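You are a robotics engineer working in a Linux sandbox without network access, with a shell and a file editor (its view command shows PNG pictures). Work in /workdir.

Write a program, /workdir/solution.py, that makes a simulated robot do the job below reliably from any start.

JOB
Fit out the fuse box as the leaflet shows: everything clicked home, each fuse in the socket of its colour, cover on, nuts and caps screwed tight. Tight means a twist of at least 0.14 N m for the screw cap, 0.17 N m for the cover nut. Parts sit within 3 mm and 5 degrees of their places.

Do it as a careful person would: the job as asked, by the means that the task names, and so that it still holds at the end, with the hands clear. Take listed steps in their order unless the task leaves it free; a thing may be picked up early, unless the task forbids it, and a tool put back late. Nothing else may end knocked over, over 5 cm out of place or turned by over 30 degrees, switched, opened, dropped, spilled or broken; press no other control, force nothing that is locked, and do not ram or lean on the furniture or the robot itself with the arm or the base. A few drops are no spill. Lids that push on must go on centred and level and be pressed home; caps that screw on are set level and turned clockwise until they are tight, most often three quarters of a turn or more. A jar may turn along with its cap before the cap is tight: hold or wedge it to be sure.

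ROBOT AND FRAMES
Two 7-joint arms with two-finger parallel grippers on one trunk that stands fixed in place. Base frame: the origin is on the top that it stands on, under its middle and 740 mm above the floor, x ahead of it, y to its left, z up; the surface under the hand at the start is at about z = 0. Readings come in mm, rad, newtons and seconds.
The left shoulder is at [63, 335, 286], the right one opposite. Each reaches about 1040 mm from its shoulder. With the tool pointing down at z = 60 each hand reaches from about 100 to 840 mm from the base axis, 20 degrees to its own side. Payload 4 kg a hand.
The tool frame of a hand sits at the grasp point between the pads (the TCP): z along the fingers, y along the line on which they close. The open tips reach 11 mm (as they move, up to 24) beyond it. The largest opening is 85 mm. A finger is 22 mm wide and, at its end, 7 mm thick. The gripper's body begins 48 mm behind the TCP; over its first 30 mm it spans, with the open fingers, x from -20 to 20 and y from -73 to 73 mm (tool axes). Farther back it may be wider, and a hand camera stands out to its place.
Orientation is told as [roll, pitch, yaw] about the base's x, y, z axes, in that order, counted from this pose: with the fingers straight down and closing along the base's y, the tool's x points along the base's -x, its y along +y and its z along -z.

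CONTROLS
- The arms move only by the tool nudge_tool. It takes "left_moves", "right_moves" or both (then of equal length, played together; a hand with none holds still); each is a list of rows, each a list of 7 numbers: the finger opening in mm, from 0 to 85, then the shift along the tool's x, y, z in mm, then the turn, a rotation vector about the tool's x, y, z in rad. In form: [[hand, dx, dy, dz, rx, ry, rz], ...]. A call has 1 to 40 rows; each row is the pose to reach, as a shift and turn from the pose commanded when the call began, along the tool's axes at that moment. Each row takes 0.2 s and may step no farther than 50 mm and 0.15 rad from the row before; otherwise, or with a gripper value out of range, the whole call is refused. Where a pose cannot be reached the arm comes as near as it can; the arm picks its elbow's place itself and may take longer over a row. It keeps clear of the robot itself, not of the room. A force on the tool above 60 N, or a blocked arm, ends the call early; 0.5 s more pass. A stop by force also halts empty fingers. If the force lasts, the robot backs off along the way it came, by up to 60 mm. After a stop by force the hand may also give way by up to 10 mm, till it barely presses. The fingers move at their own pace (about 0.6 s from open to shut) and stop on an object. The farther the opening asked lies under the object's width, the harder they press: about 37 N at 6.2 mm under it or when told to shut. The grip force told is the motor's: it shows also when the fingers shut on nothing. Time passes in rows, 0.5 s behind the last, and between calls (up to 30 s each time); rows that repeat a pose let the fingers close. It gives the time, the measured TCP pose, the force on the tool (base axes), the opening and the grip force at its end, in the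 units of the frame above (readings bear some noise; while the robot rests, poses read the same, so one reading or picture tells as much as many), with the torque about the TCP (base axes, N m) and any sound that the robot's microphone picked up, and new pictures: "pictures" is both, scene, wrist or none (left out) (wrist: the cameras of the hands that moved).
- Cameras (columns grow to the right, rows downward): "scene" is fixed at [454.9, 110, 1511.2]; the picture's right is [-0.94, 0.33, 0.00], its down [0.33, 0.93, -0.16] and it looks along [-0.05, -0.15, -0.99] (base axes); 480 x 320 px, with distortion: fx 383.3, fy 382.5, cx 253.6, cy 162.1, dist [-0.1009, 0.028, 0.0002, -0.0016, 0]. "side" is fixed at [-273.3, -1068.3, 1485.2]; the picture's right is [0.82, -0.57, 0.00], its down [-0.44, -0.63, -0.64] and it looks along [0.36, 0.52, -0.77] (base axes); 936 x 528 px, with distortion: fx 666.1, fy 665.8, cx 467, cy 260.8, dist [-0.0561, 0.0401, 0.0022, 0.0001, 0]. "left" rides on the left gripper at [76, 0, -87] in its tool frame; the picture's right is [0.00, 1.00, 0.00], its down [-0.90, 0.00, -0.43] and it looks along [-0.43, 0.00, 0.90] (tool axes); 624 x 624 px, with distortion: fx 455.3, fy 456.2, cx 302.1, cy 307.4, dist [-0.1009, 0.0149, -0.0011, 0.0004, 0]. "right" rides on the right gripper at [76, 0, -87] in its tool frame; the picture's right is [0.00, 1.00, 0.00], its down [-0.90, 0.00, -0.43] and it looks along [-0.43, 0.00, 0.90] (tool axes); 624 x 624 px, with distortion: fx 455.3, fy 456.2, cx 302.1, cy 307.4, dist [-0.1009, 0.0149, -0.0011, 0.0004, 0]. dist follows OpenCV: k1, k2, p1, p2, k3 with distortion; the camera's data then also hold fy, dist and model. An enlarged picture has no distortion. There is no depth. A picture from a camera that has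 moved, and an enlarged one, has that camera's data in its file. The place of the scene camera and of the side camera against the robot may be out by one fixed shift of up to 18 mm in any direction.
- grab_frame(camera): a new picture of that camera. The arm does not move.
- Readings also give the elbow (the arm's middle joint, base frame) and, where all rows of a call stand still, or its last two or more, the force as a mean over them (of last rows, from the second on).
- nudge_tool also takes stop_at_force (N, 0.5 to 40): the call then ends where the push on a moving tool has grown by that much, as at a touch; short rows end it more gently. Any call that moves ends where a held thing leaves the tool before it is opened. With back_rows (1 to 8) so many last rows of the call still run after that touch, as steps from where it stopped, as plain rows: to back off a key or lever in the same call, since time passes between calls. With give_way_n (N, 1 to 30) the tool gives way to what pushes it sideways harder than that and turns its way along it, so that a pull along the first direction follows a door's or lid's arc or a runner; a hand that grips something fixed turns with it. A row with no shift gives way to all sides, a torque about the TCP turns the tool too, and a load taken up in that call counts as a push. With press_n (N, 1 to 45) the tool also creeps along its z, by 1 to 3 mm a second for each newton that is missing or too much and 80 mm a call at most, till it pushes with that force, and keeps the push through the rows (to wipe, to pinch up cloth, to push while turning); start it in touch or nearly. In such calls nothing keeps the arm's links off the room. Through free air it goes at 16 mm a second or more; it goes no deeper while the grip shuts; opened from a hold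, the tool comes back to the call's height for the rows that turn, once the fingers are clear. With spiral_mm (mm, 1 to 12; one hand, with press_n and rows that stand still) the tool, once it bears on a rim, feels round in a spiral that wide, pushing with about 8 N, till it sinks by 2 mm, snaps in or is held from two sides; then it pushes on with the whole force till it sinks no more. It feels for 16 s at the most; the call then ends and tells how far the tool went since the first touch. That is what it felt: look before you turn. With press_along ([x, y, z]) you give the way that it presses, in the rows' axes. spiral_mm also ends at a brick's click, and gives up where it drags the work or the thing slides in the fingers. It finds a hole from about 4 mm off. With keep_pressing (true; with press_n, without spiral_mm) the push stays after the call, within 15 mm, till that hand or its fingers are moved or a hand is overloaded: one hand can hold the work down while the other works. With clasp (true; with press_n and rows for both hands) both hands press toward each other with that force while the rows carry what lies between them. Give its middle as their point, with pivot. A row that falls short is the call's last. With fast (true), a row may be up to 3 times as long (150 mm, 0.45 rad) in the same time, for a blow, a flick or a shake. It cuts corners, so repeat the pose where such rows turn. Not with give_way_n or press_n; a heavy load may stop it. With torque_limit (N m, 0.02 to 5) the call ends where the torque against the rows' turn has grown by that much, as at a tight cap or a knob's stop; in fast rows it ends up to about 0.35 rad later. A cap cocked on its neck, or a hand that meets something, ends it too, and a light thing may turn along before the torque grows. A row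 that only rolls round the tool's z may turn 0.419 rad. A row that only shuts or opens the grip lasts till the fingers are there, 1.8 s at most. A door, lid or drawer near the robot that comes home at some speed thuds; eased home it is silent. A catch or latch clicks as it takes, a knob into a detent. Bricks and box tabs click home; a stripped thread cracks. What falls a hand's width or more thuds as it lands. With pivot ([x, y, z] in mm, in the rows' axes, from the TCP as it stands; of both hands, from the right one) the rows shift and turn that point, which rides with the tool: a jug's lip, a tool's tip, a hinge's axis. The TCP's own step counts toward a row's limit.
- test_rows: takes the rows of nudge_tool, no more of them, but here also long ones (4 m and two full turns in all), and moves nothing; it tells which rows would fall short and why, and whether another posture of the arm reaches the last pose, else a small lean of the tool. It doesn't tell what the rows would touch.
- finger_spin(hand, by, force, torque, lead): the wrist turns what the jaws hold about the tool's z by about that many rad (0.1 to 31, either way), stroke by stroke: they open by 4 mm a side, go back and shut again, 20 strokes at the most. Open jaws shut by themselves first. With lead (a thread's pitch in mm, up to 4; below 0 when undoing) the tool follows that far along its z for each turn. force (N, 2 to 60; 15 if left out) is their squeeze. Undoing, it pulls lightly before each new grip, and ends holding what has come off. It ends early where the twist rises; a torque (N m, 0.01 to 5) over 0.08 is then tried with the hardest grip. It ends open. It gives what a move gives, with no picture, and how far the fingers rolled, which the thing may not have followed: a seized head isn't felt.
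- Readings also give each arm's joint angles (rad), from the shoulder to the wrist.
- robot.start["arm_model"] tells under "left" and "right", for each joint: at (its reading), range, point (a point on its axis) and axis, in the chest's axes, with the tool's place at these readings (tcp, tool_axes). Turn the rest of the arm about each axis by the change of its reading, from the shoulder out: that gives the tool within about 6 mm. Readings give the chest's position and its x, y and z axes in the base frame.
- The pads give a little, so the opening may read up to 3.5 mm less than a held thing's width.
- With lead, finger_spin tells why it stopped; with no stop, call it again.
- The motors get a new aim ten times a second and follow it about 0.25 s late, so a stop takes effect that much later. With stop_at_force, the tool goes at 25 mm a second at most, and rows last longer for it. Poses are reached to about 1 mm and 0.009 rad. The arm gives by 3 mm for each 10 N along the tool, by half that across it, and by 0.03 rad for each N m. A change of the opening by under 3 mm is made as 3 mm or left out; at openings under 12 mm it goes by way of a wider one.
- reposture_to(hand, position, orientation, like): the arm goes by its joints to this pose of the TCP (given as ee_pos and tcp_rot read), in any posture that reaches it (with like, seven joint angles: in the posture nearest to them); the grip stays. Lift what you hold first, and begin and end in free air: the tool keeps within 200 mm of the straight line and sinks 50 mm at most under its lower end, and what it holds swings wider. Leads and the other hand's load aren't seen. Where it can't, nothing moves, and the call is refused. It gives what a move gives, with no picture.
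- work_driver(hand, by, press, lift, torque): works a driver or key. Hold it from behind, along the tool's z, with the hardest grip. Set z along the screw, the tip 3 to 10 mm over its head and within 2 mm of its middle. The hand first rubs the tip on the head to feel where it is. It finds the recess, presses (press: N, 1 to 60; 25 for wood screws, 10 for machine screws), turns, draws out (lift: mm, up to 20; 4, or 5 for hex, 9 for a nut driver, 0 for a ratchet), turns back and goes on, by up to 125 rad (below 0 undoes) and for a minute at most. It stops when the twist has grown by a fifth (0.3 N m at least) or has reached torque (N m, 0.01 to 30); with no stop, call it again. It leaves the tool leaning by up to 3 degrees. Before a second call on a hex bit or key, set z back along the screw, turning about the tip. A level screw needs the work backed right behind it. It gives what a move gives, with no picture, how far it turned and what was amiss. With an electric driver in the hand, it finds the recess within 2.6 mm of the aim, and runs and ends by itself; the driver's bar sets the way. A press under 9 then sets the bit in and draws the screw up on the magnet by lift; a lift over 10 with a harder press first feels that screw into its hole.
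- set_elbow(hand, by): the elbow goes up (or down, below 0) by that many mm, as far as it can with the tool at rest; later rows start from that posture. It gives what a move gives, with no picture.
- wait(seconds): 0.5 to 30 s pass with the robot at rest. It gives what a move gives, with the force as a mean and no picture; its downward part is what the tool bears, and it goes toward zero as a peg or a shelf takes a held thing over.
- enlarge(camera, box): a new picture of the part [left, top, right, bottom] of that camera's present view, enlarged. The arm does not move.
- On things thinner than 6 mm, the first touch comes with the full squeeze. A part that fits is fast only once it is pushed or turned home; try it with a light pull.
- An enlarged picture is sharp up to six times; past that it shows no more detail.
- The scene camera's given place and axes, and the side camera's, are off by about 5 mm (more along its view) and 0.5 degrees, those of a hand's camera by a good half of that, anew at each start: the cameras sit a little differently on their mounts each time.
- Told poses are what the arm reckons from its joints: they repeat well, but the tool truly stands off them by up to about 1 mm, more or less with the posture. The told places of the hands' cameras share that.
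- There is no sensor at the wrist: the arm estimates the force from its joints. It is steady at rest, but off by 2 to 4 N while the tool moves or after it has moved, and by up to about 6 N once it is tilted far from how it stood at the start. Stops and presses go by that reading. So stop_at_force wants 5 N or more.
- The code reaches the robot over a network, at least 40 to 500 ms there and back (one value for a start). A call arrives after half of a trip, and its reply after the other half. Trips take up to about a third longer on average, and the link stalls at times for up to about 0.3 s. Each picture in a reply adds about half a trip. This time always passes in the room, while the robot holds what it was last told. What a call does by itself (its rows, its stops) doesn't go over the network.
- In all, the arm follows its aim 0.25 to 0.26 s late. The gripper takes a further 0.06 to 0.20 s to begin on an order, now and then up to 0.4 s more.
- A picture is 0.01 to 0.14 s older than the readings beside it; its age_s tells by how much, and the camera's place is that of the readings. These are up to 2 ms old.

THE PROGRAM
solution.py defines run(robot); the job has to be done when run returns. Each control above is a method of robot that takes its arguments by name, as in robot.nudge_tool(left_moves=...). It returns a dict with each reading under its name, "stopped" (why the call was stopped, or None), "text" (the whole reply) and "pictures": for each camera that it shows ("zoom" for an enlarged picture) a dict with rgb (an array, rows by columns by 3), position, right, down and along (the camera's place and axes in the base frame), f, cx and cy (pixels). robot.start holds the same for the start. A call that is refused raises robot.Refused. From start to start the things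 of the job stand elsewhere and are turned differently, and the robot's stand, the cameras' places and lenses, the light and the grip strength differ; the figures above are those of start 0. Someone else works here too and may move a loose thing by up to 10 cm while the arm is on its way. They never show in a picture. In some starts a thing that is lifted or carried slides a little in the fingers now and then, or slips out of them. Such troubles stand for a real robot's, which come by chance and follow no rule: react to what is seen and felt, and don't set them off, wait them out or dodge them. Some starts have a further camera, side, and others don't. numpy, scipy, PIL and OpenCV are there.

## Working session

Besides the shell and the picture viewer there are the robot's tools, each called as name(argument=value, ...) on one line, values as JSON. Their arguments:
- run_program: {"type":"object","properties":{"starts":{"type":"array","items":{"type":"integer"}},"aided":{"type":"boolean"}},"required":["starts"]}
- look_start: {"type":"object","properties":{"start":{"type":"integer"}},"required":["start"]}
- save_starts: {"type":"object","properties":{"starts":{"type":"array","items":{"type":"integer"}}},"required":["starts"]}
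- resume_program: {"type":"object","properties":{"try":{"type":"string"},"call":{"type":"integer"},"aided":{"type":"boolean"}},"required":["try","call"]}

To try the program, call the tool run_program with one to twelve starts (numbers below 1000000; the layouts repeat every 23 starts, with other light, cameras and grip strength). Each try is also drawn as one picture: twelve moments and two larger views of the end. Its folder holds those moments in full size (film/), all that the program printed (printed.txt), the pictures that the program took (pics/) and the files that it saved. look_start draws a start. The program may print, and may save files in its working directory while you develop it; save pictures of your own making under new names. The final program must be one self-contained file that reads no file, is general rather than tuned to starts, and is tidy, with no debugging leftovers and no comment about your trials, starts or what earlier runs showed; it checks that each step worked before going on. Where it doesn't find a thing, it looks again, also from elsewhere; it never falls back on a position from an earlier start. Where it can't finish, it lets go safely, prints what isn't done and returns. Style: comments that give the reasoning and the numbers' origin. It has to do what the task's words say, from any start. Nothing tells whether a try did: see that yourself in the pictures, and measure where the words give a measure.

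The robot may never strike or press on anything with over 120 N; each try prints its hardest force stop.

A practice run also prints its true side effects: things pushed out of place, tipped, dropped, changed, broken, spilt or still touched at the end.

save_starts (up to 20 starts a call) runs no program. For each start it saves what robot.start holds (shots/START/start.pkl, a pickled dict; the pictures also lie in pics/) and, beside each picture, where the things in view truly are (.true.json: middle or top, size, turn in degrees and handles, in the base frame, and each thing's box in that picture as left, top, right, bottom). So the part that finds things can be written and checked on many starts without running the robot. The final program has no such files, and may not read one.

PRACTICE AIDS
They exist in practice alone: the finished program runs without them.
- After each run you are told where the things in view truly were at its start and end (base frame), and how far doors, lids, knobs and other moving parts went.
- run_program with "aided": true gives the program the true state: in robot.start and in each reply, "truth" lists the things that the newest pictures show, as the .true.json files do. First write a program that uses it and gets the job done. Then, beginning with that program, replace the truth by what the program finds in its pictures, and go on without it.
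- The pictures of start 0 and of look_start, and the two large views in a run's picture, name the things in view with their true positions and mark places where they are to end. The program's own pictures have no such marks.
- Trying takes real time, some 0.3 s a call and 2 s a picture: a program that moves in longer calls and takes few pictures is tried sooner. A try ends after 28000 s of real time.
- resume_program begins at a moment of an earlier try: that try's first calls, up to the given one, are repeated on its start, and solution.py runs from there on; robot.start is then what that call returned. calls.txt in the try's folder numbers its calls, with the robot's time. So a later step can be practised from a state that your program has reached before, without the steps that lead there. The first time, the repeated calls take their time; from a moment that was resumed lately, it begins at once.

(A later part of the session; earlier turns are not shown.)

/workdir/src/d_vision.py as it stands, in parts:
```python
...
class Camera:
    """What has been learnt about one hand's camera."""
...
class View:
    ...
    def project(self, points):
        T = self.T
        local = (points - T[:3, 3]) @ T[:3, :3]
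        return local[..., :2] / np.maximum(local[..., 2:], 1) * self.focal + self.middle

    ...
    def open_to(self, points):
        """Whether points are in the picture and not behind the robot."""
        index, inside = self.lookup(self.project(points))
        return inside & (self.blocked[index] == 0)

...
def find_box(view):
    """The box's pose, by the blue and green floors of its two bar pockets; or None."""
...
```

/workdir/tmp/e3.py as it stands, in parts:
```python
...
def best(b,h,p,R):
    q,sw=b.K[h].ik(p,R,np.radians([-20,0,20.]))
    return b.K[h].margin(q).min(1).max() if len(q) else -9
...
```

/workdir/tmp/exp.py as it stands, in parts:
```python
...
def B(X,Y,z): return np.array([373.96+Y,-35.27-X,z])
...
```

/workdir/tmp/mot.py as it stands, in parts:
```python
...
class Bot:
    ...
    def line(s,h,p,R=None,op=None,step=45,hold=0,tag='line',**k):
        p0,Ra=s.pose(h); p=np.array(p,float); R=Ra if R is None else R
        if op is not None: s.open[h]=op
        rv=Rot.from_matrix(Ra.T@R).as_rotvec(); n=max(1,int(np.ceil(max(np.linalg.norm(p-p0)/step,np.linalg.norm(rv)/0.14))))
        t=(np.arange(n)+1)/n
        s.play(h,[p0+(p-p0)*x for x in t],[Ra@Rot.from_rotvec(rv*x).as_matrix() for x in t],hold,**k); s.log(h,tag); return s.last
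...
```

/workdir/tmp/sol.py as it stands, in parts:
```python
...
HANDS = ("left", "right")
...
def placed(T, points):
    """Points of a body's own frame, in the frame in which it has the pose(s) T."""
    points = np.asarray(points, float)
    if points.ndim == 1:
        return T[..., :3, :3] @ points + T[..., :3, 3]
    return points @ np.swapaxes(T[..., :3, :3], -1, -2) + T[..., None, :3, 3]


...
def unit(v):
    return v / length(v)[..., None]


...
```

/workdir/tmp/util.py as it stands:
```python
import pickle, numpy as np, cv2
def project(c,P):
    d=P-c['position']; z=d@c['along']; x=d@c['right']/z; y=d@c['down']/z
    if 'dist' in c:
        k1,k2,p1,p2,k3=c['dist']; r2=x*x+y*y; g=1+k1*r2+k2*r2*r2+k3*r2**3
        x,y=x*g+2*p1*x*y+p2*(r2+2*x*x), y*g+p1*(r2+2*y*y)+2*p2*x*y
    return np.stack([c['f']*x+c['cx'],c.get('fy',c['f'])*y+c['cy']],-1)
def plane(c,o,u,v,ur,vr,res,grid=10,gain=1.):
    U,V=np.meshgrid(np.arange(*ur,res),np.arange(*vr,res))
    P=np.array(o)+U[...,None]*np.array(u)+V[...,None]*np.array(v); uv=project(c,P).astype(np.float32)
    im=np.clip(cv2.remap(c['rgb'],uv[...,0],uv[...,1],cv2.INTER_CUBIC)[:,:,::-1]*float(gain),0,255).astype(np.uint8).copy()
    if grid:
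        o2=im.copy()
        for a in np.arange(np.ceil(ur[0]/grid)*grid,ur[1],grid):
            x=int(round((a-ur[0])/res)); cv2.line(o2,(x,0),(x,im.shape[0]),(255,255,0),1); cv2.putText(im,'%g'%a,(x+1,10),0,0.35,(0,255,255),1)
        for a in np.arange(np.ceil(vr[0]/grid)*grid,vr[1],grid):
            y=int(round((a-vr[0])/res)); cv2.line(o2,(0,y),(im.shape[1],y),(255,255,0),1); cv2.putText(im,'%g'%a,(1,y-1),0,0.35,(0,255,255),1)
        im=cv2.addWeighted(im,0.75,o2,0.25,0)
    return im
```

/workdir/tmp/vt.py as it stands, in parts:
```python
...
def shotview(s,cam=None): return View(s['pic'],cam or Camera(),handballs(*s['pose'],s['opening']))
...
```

View /workdir/tmp/m.png

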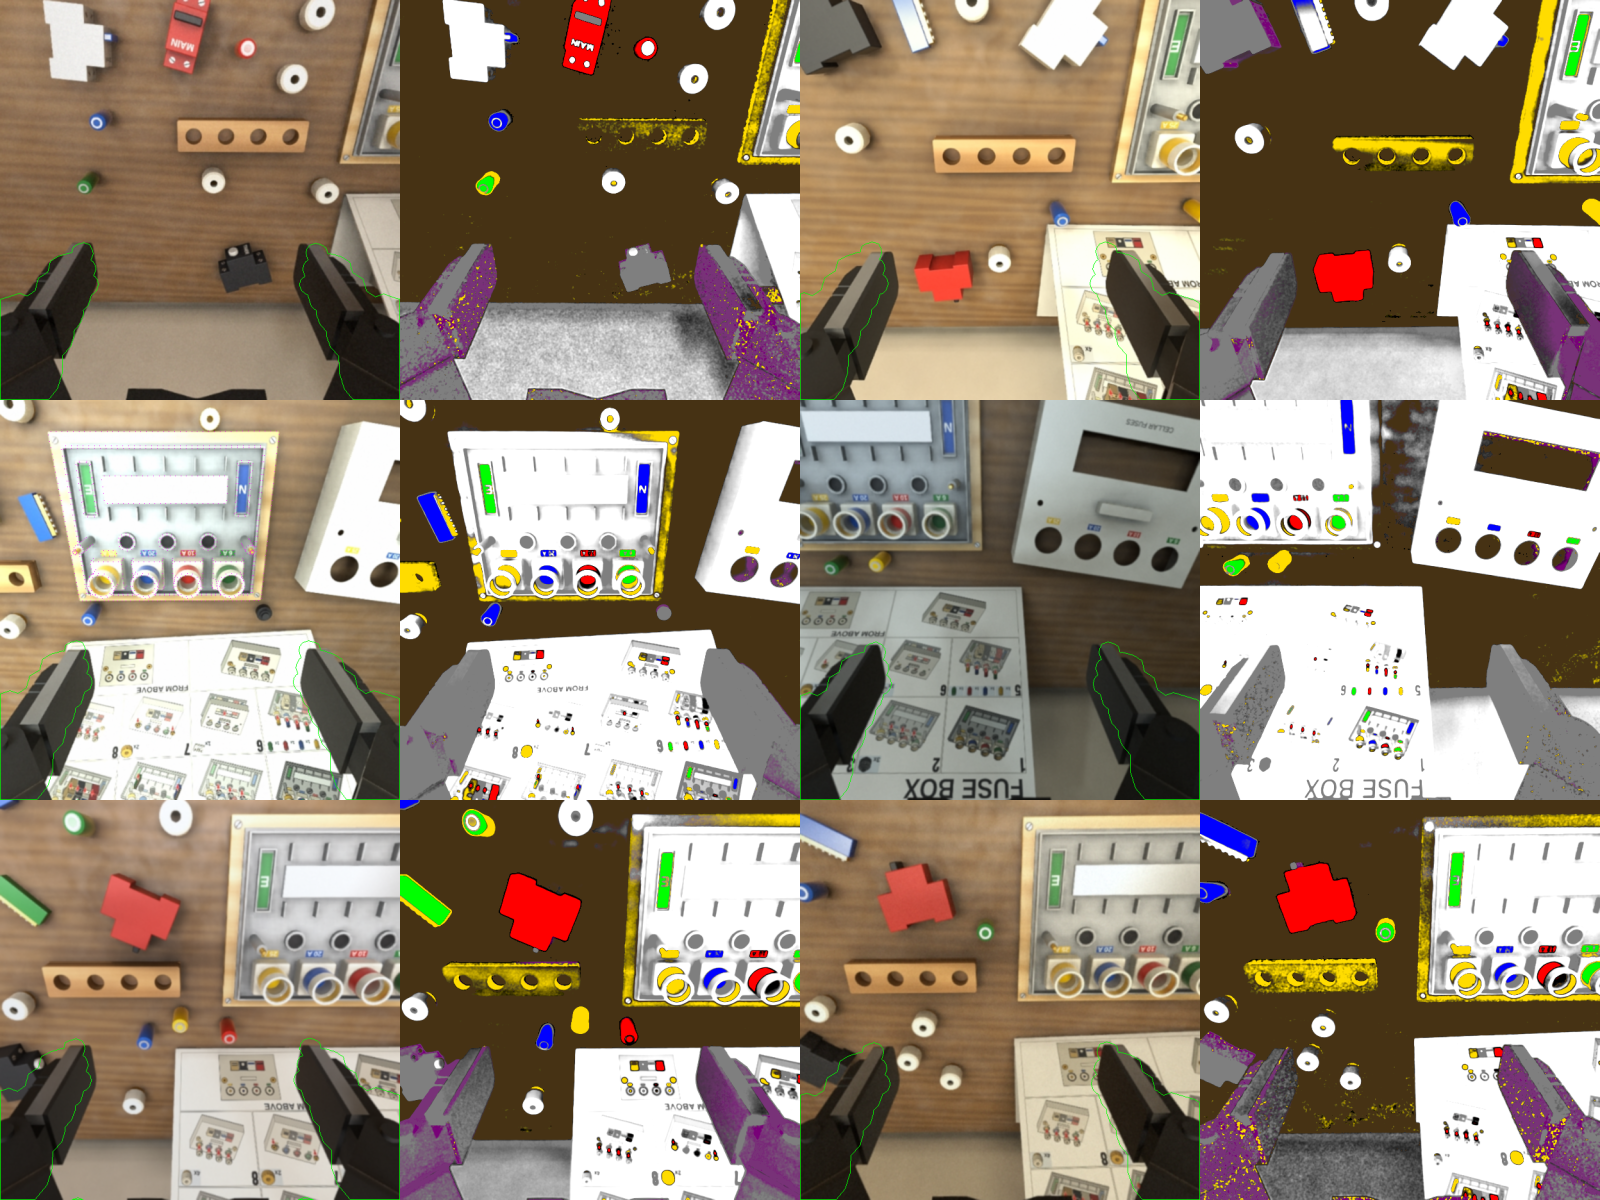

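```bash
cd /workdir/tmp && cat > t2.py <<'EOF'
from vt import *
ims=[]
for run in('007_start1','007_start20'):
    S=pickle.load(open(f'../runs/{run}/shots.pkl','rb')); cams={h:Camera() for h in HANDS}; V={t:shotview(s,cams[s['hand']]) for t,s in S.items()}
    for t,v in V.items():
        b=find_box(v)
        if b is not None: print(run,t,b[:3,3],np.degrees(np.arctan2(b[1,0],b[0,0]))); B=b
    B[2,3]=0; res=2.; X,Y=np.meshgrid(np.arange(-750,850,res),np.arange(500,-600,-res)); P=placed(B,np.stack([X,Y,0*X],-1).reshape(-1,3)).reshape(X.shape+(3,))
    out=np.zeros(X.shape+(3,)); best=np.full(X.shape,-1.)
    for t,v in V.items():
        uv=v.project(P); ok=v.open_to(P); sc=np.where(ok,unit(v.eye-P)[...,2],-2); m=sc>best; best[m]=sc[m]
        out[m]=cv2.remap(v.smooth,uv.astype(np.float32),None,cv2.INTER_LINEAR)[m]
    im=np.clip(out[:,:,::-1]*1.2,0,255).astype(np.uint8).copy()
    for x in range(-700,850,100): u=int((x+750)/res); cv2.line(im,(u,0),(u,550),(120,120,0),1); cv2.putText(im,str(x),(u,10),0,.35,(0,255,255))
    for y in range(-500,500,100): u=int((500-y)/res); cv2.line(im,(0,u),(800,u),(120,120,0),1); cv2.putText(im,str(y),(0,u),0,.35,(0,255,255))
    ims.append(im)
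cv2.imwrite('m.png',np.vstack([cv2.resize(i,None,fx=1.4,fy=1.4) for i in ims]))
EOF
python3 t2.py
```

```text
007_start1 R1 [323.32  15.43   5.62] -90.2161808097414
007_start1 R3 [323.52  11.96   6.99] -90.20903506757176
007_start1 L1 [323.05  17.25   3.24] -89.9660096512037
007_start1 L3 [323.71  17.6    2.38] -89.96505860506312
007_start1 L2 [323.65  15.96   3.03] -89.82916655532978
007_start20 R3 [ 223.52 -183.51    2.58] -90.04572605587836
007_start20 R5 [ 224.29 -181.62    0.76] -90.00520231507362
007_start20 L1 [ 226.21 -187.06    1.19] -89.82094858510335
007_start20 L3 [ 226.41 -186.63    1.07] -89.80582862750704
```

View /workdir/tmp/m.png

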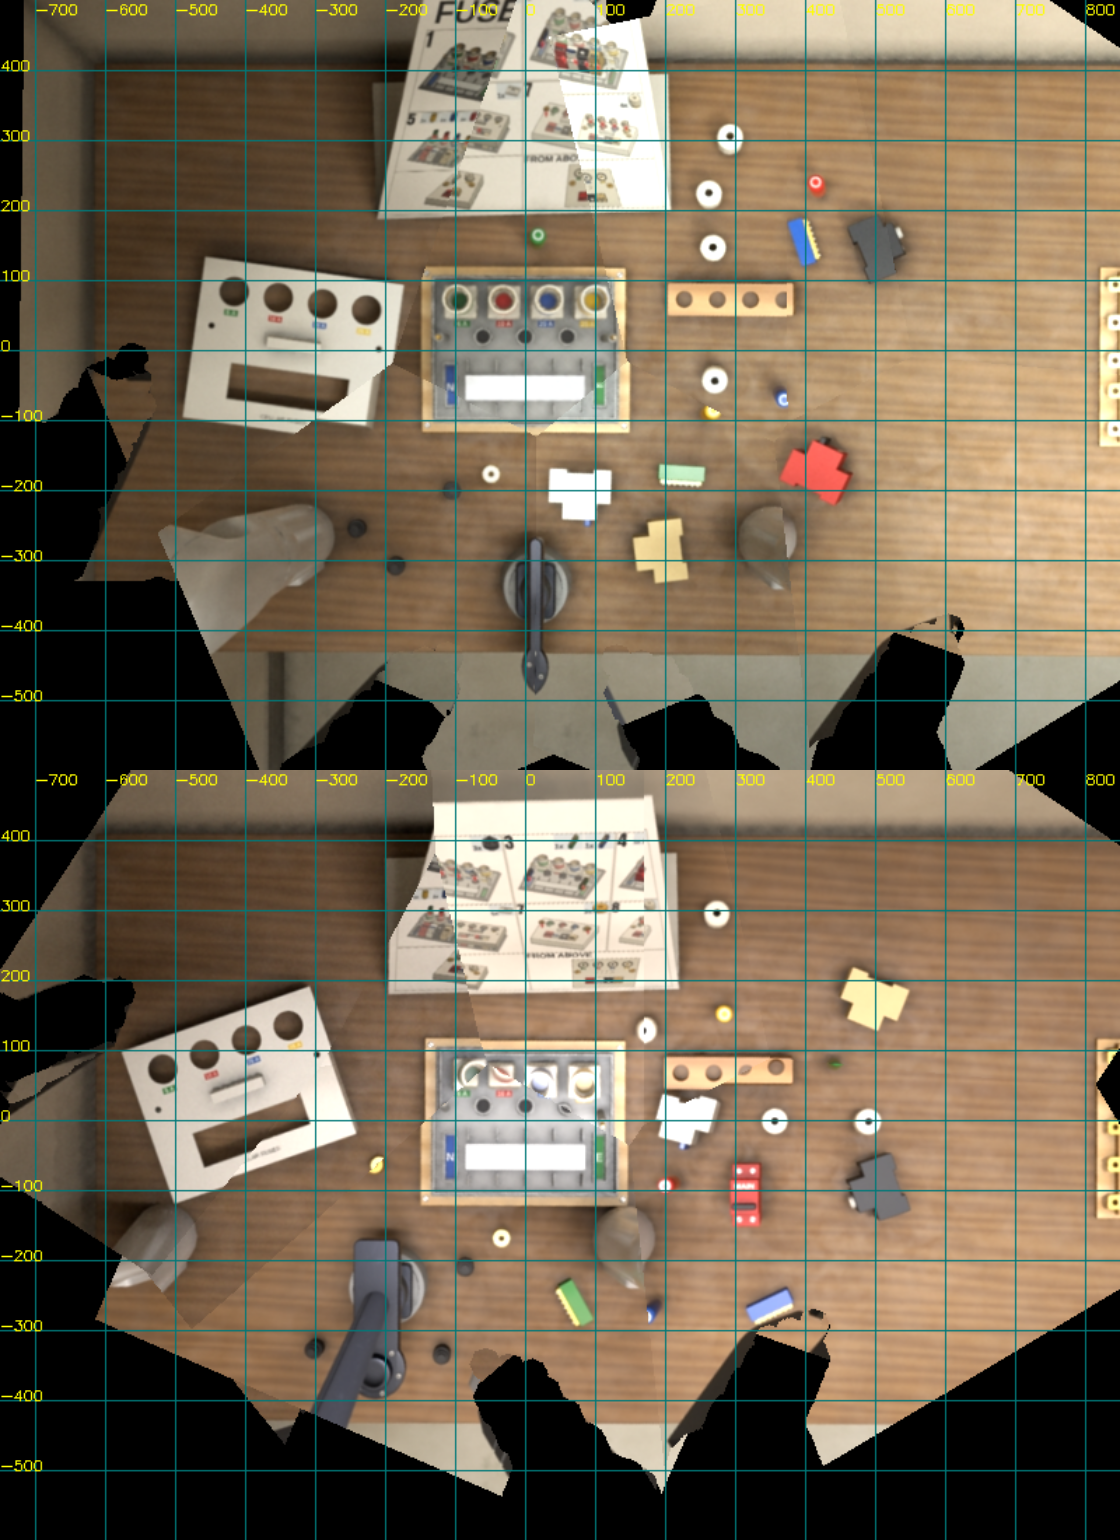

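```bash
cd /workdir/tmp && cat > t3.py <<'EOF'
from vt import *
from util import plane
ims=[]
for n in(0,5,16,20):
    st=pickle.load(open(f'../shots/{n}/start.pkl','rb')); c=st['pictures']['side']; print(c['position'])
    ims.append(cv2.resize(c['rgb'][:,:,::-1],(780,440)))
S=pickle.load(open('../runs/010_start0/shots.pkl','rb'))
row=[plane(S[t]['pic'],[0,0,0],[1,0,0],[0,0,-1],(-250,140),(-400,40),1.,50,1.5) for t in('bar_lift','bar_turned','bar_stood')]
S=pickle.load(open('../runs/007_start1/shots.pkl','rb')); row.append(plane(S['R3']['pic'],[0,0,0],[1,0,0],[0,0,-1],(-250,140),(-400,40),1.,50,1.5))
cv2.imwrite('m.png',np.vstack([np.hstack(ims[:2]),np.hstack(ims[2:]),np.hstack(row)]))
EOF
python3 t3.py
```

```text
[ -273.3 -1068.3  1485.2]
[ 466.7 -967.   986.5]
[ 395.3 -555.4  890.6]
[ -493.8 -1161.8   910.1]
```

View /workdir/tmp/m.png

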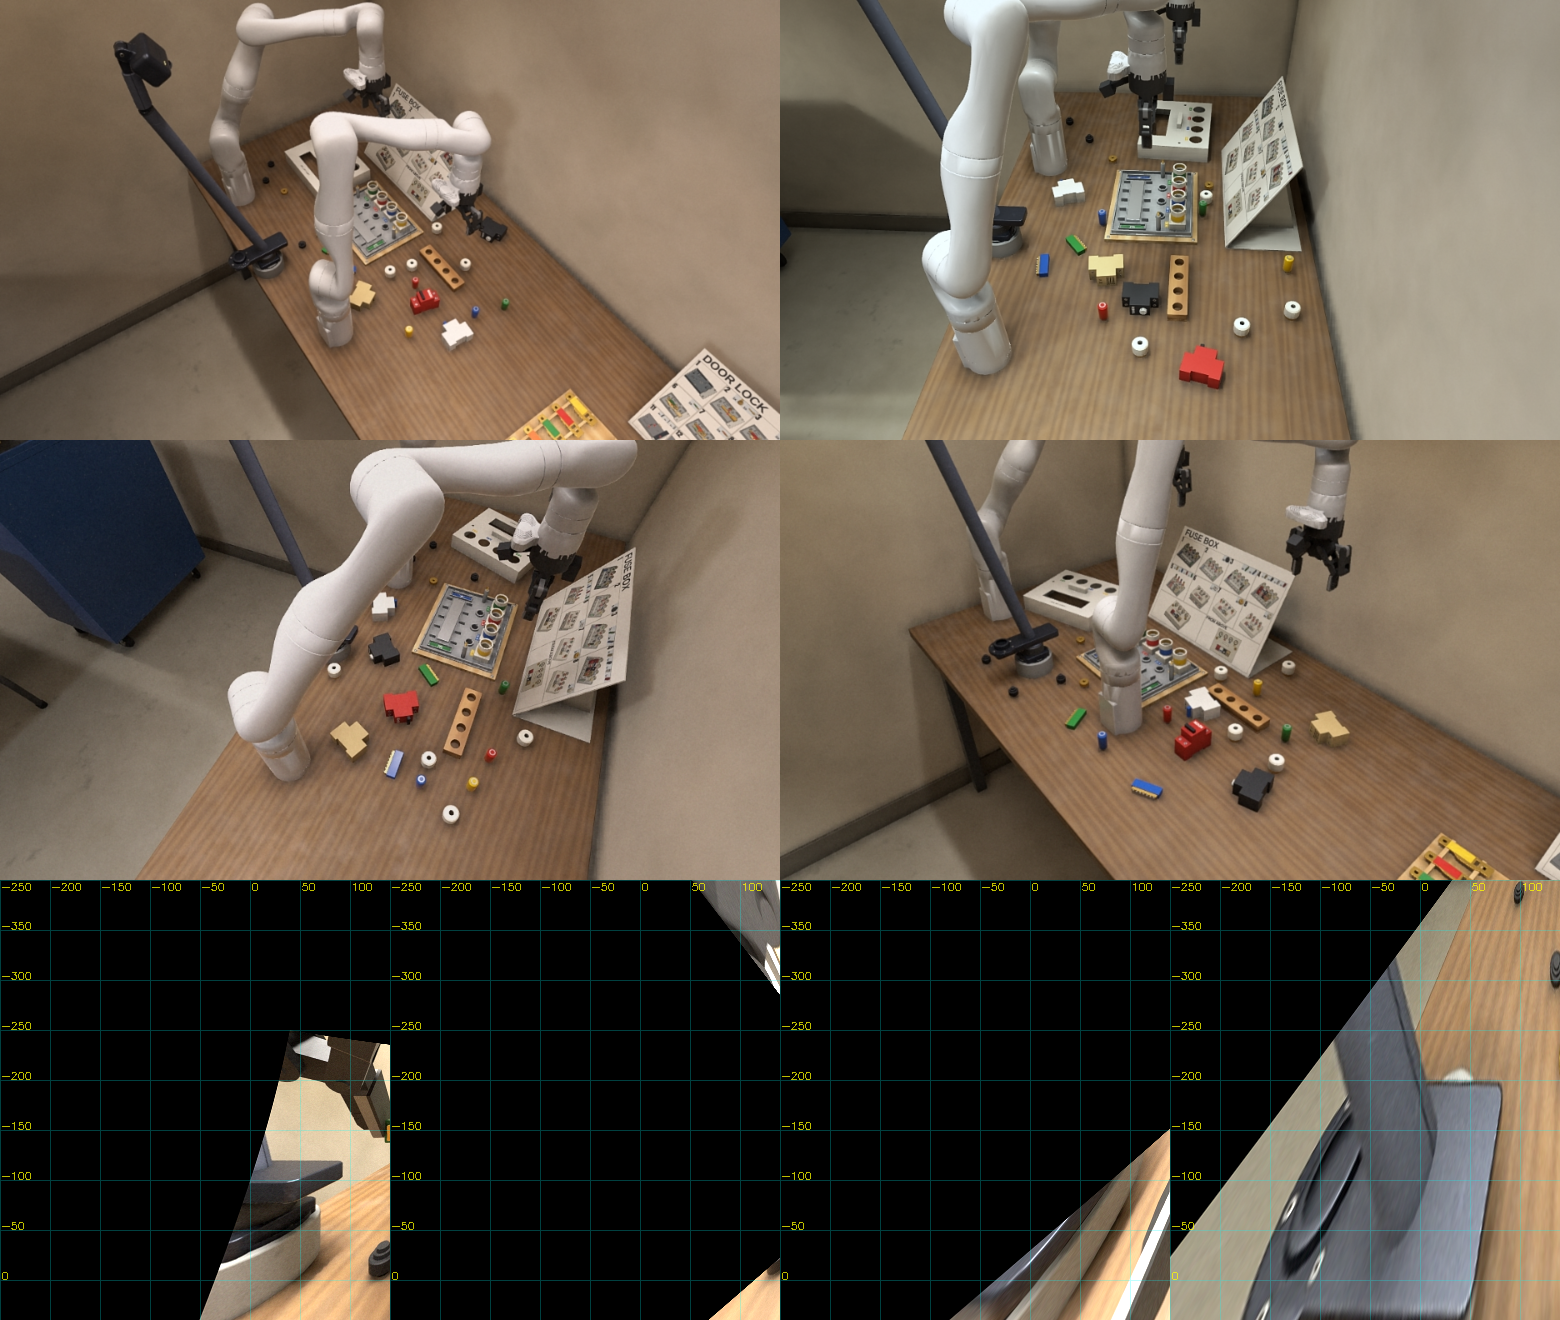

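```bash
cd /workdir; ls; ls src tmp runs; wc -l src/*; cat src/a_head.py src/b_shapes.py
```

```text
data
pics
runs
shots
solution.py
src
start0
tmp
runs:
003_start0
004_start1
005_start0
006_start0
007_start1
007_start16
007_start20
008_start0
009_start0
010_start0
011_start0
012_start0
013_start0

src:
a_head.py
b_shapes.py
c_hand.py
d_vision.py

tmp:
base.py
boxpar.pkl
boxpar2.pkl
build.sh
col.py
dimfit.py
e3.py
e4.py
e5.py
exp.py
g.py
gbox.py
gbox2.py
gbox3.py
geo.py
k0.py
kin.py
m.png
m2.png
m3.png
mont.py
mot.py
ortho.py
ov.py
ov2.py
pl.sh
scenes0.png
scenes1.png
show.py
sol.py
t1.py
t2.py
t3.py
util.py
vt.py
   86 src/a_head.py
  192 src/b_shapes.py
  141 src/c_hand.py
  290 src/d_vision.py
  709 total
"""Fit out the fuse box as its leaflet shows.

The hand cameras survey the bench and find the box and the twenty loose parts by matching
models of them to the pictures.  Each part is then looked at again from close by, stood up
on a free spot if it lies on its side or is out of the right arm's reach, lined up over its
place in a picture that shows both, pressed or screwed home, and checked.

Units are mm, rad, N and s.  Poses are 4 x 4 matrices in the robot's base frame.
"""
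import itertools

import cv2
import numpy as np
from scipy.optimize import least_squares
from scipy.spatial.transform import Rotation

HANDS = ("left", "right")
UP = np.array([0.0, 0.0, 1.0])
TOOL_DOWN = np.diag([-1.0, 1.0, -1.0])  # the tool's axes at roll = pitch = yaw = 0


# ------------------------------------------------------------------------------ geometry

def turn(axis, angle):
    """Rotation matrices about coordinate axis 0, 1 or 2; angle may be an array."""
    angle = np.asarray(angle, float)
    i, j = (axis + 1) % 3, (axis + 2) % 3
    R = np.zeros(angle.shape + (3, 3))
    R[..., axis, axis] = 1
    R[..., i, i] = R[..., j, j] = np.cos(angle)
    R[..., j, i] = np.sin(angle)
    R[..., i, j] = -np.sin(angle)
    return R


def pose(position=(0, 0, 0), R=np.eye(3)):
    """Poses from positions and rotation matrices, either of which may be a stack."""
    position = np.asarray(position, float)
    T = np.zeros(np.broadcast_shapes(position.shape[:-1], R.shape[:-2]) + (4, 4))
    T[..., :3, :3], T[..., :3, 3], T[..., 3, 3] = R, position, 1
    return T


def inverse(T):
    return np.linalg.inv(T)


def placed(T, points):
    """Points of a body's own frame, in the frame in which it has the pose(s) T."""
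    points = np.asarray(points, float)
    if points.ndim == 1:
        return T[..., :3, :3] @ points + T[..., :3, 3]
    return points @ np.swapaxes(T[..., :3, :3], -1, -2) + T[..., None, :3, 3]


def twisted(T, about, shift, rotvec):
    """T turned about a point and then shifted."""
    R = Rotation.from_rotvec(rotvec).as_matrix()
    return pose(about + shift - R @ about, R) @ T


def raised(T, height):
    return pose(np.multiply.outer(height, UP)) @ T


def angle_between(A, B):
    return Rotation.from_matrix(A[:3, :3].T @ B[:3, :3]).magnitude()


def length(v):
    return np.linalg.norm(v, axis=-1)


def unit(v):
    return v / length(v)[..., None]


def ramp(x, low, high):
    """0 below low, 1 above high, linear between."""
    return np.clip((x - low) / (high - low), 0, 1)


def circle(count):
    return np.arange(count) * 2 * np.pi / count


# -------------------------------------------------------------------------------- shapes

RED, GREEN, BLUE, YELLOW, WHITE, BLACK, ANY = range(7)  # YELLOW includes brass and tan
FILM = 0.1  # thickness given to labels and hole mouths, so that they count as solids


def span(size):
    """A (low, high) pair as it is, or a half width as the pair about zero."""
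    return (-size, size) if np.isscalar(size) else size


def block(x, y, z, colour=ANY, at=(0, 0)):
    low, high = np.array([span(x), span(y), z], float).T
    return (low + high) / 2 + [*at, 0], (high - low) / 2, False, colour


def drum(radius, z, colour=ANY, at=(0, 0)):
    middle, half, _, _ = block(radius, radius, z, colour, at)
    return middle, half, True, colour


def film(z):
    return z, z + FILM


class Shape:
    """A body made of upright blocks and drums, with samples of its faces and edges."""

    def __init__(self, solids):
        self.middle, self.half, self.is_drum, self.colour = map(np.array, zip(*solids))
        self.low, self.high = (self.middle - self.half).min(0), (self.middle + self.half).max(0)
        self.centre = (self.low + self.high) / 2
        self.radius = length(self.high - self.low) / 2
        self._sample_faces(self.radius / 6)  # a few hundred samples whatever the size
        self._sample_edges(min(self.radius / 12, 7))

    def distances(self, points):
        """Signed distance of each point from each solid, negative inside."""
        d = np.abs(points[..., None, :] - self.middle)
        radial = np.hypot(d[..., 0], d[..., 1]) - self.half[:, 0]
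        d = d - self.half
        dx = np.where(self.is_drum, radial, d[..., 0])
        dy = np.where(self.is_drum, -1e6, d[..., 1])
        outside = np.sqrt(sum(np.maximum(v, 0) ** 2 for v in (dx, dy, d[..., 2])))
        return outside + np.minimum(np.maximum(np.maximum(dx, dy), d[..., 2]), 0)

    def distance(self, points):
        return self.distances(points).min(-1)

    def _sample_faces(self, pitch):
        def cells(half):
            count = int(np.ceil(2 * half / pitch))
            return ((np.arange(count) + 0.5) * 2 / count - 1) * half

        rows = []  # position, normal, area, colour
        for middle, half, is_drum, colour in zip(self.middle, self.half, self.is_drum, self.colour):
            for axis, side in itertools.product([2] if is_drum else range(3), (-1, 1)):
                e = np.roll(np.eye(3), -axis, 0)
                a, b = e[1:] @ half
                grid = [(u, v) for u in cells(a) for v in cells(b)]
                rows += [[*(middle + side * half * e[0] + u * e[1] + v * e[2]), *(side * e[0]),
                          4 * a * b / len(grid), colour]
                         for u, v in grid if not is_drum or np.hypot(u, v) < a]
            if is_drum:
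                heights = cells(half[2])
                rows += [[*(middle + half[0] * n + z * UP), *n,
                          4 * np.pi * half[0] * half[2] / (16 * len(heights)), colour]
                         for n in turn(2, circle(16))[:, :, 0] for z in heights]
        rows = np.array(rows)
        bare = self.distance(rows[:, :3] + rows[:, 3:6] * FILM / 2) > 0
        rows = rows[bare & (rows[:, 6] > pitch * FILM * 2)]
        self.skin, self.normal, self.area = rows[:, :3], rows[:, 3:6], rows[:, 6]
        self.skin_colour = rows[:, 7].astype(int)

    def _sample_edges(self, pitch):
        rows = []  # position, direction
        for middle, half, is_drum in zip(self.middle, self.half, self.is_drum):
            levels = (-1, 1) if half[2] > FILM else (1,)
            if is_drum:
                count = max(12, int(2 * np.pi * half[0] / pitch))
                rows += [[*(middle + half[0] * R[:, 0] + z * half[2] * UP), *R[:, 1]]
                         for R in turn(2, circle(count)) for z in levels]
                continue
            for axis in range(3):
                e = np.roll(np.eye(3), -axis, 0)
                count = int(2 * half[axis] / pitch)
                for u, v, i in itertools.product((-1, 1), (-1, 1), range(count)):
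                    corner = u * e[1] + v * e[2] + ((i + 0.5) * 2 / count - 1) * e[0]
                    if axis == 2 or corner[2] in levels:
                        rows.append([*(middle + half * corner), *e[0]])
        rows = np.array(rows)
        # Where two solids meet there is no edge to be seen.
        self.edges = rows[(self.distances(rows[:, :3]) < FILM / 2).sum(1) == 1]
        self.edge_pitch = pitch

    def outline(self, eye):
        """Edge points and their directions, with the drums' contours as seen from eye."""
        rows = [self.edges]
        tall = self.is_drum & (self.half[:, 2] > 3)
        for middle, half in zip(self.middle[tall], self.half[tall]):
            dx, dy, _ = eye - middle
            graze = np.arccos(min(1, half[0] / np.hypot(dx, dy)))
            heights = np.arange(self.edge_pitch - half[2], half[2] - 1, self.edge_pitch)
            for n in turn(2, np.arctan2(dy, dx) + np.array([-graze, graze]))[:, :, 0]:
                points = middle + half[0] * n + heights[:, None] * UP
                rows.append(np.c_[points, np.tile(UP, (len(heights), 1))])
        rows = np.vstack(rows)
        return rows[:, :3], rows[:, 3:]

    def corners(self):
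        """For each solid, points whose convex hull it is."""
        cube = np.array(list(itertools.product((-1, 1), repeat=3)))
        can = np.vstack([turn(2, circle(12))[:, :, 0] + z * UP for z in (-1, 1)])
        return [m + h * (can if d else cube) for m, h, d in zip(self.middle, self.half, self.is_drum)]


class Thing:
    """A shape at a pose."""

    def __init__(self, shape, T):
        self.shape, self.T = shape, T

    @property
    def centre(self):
        return placed(self.T, self.shape.centre)

    def distance(self, points, enough):
        """Distance of points from the thing; exact only where it is less than enough."""
        local = placed(inverse(self.T), points)
        d = length(np.maximum(np.maximum(self.shape.low - local, local - self.shape.high), 0))
        near = d < enough
        if near.any():
            d[near] = self.shape.distance(local[near])
        return d


# All sizes below were measured by fitting these models to close pictures from several sides
# and by touch.  The box's frame has its origin on the bench under the box's middle, x to the
# right and y toward the sockets, as in the leaflet's view from above.
FLOOR = 16.0
RAIL_Y = -50.0
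SLOT_PITCH = 38.55
POCKET_X = 103.0
GROMMET_AT = [(x, 20) for x in (-58, 0, 58)]
SOCKET_AT = [(x, 66) for x in (-87, -29, 29, 87)]
STUD_AT = [(x, 18) for x in (-110, 110)]
LABEL_Y = 38.0  # the sockets' colour labels, on the floor and on the cover

BOX = Shape(
    [block(144.7, 117.7, (0, 11)), block(126.2, 101.2, (11, FLOOR)),
     block(81.5, 17, (FLOOR, 22.8), at=(0, RAIL_Y))]
    + [block(1.2, 101.2, (FLOOR, 25), at=(x, 0)) for x in (-125, 125)]
    + [block(123.8, 1.2, (FLOOR, 25), at=(0, y)) for y in (-100, 100)]
    + [s for x in (-POCKET_X, POCKET_X) for s in (
        block(9.66, 34.6, (FLOOR, 21.3), at=(x, RAIL_Y)),
        block(7.55, 32.5, film(21.3), at=(x, RAIL_Y)))]
    + [s for at in GROMMET_AT for s in (
        drum(12.2, (FLOOR, 21.7), at=at), drum(9.2, film(21.7), at=at))]
    + [s for at in SOCKET_AT for s in (
        block(21.75, 21.75, (FLOOR, 35.3), at=at), drum(18.07, (35.3, 71.7), at=at),
        drum(15.17, film(71.7), at=at), block(11, 4.5, film(FLOOR), at=(at[0], LABEL_Y)))]
    + [s for at in STUD_AT for s in (drum(6, (FLOOR, 65.8), at=at), drum(2.5, (65.8, 78.9), at=at))])

COVER = Shape(
    [block(130.5, 105.5, (0, 51.5), WHITE), block(35, 7, (51.5, 70), WHITE, (0, 10)),
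     block(77.9, 23.5, film(51.5), BLACK, (0, RAIL_Y))]
    + [drum(19.2, film(51.5), BLACK, at) for at in SOCKET_AT]
    + [drum(3.8, film(51.5), BLACK, at) for at in STUD_AT]
    + [block(9, 4, film(51.5), ANY, (x, LABEL_Y)) for x, _ in SOCKET_AT])

GROMMET = Shape([drum(8.8, (0, 5), BLACK), drum(12.5, (5, 17), BLACK),
                 drum(8.5, (17, 21.5), BLACK), drum(5.7, (21.5, 26), BLACK)])
NUT = Shape([drum(8, (0, 2), YELLOW), drum(12.4, (2, 12.6), YELLOW), drum(3.7, film(12.6))])
CAP = Shape([drum(14, (0, 9), YELLOW), drum(17, (9, 31), WHITE), drum(14, (31, 34), WHITE),
             drum(5.3, film(34), BLACK)])


def fuse_shape(colour):
    return Shape([drum(6, (0, 5)), drum(8, (5, 10), colour), drum(10.4, (10, 45.7), colour),
                  drum(7, (45.7, 49.7), WHITE), drum(4.4, film(49.7), colour)])


def bar_shape(colour):
    return Shape([block(7, 32, (0, 20), colour), block(4.5, 29, (20, 26), YELLOW)])


def module_shape(colour, control):
    """A rail module; its lever, knob or grille marks the front, toward -y."""
    return Shape([block(18, (-41, -18.2), (0, 4.5), colour), block(18, (18.2, 41), (0, 4.5), colour),
                  block(18, 41, (4.5, 45), colour), block(18, 22.5, (45, 67), colour), control])
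```

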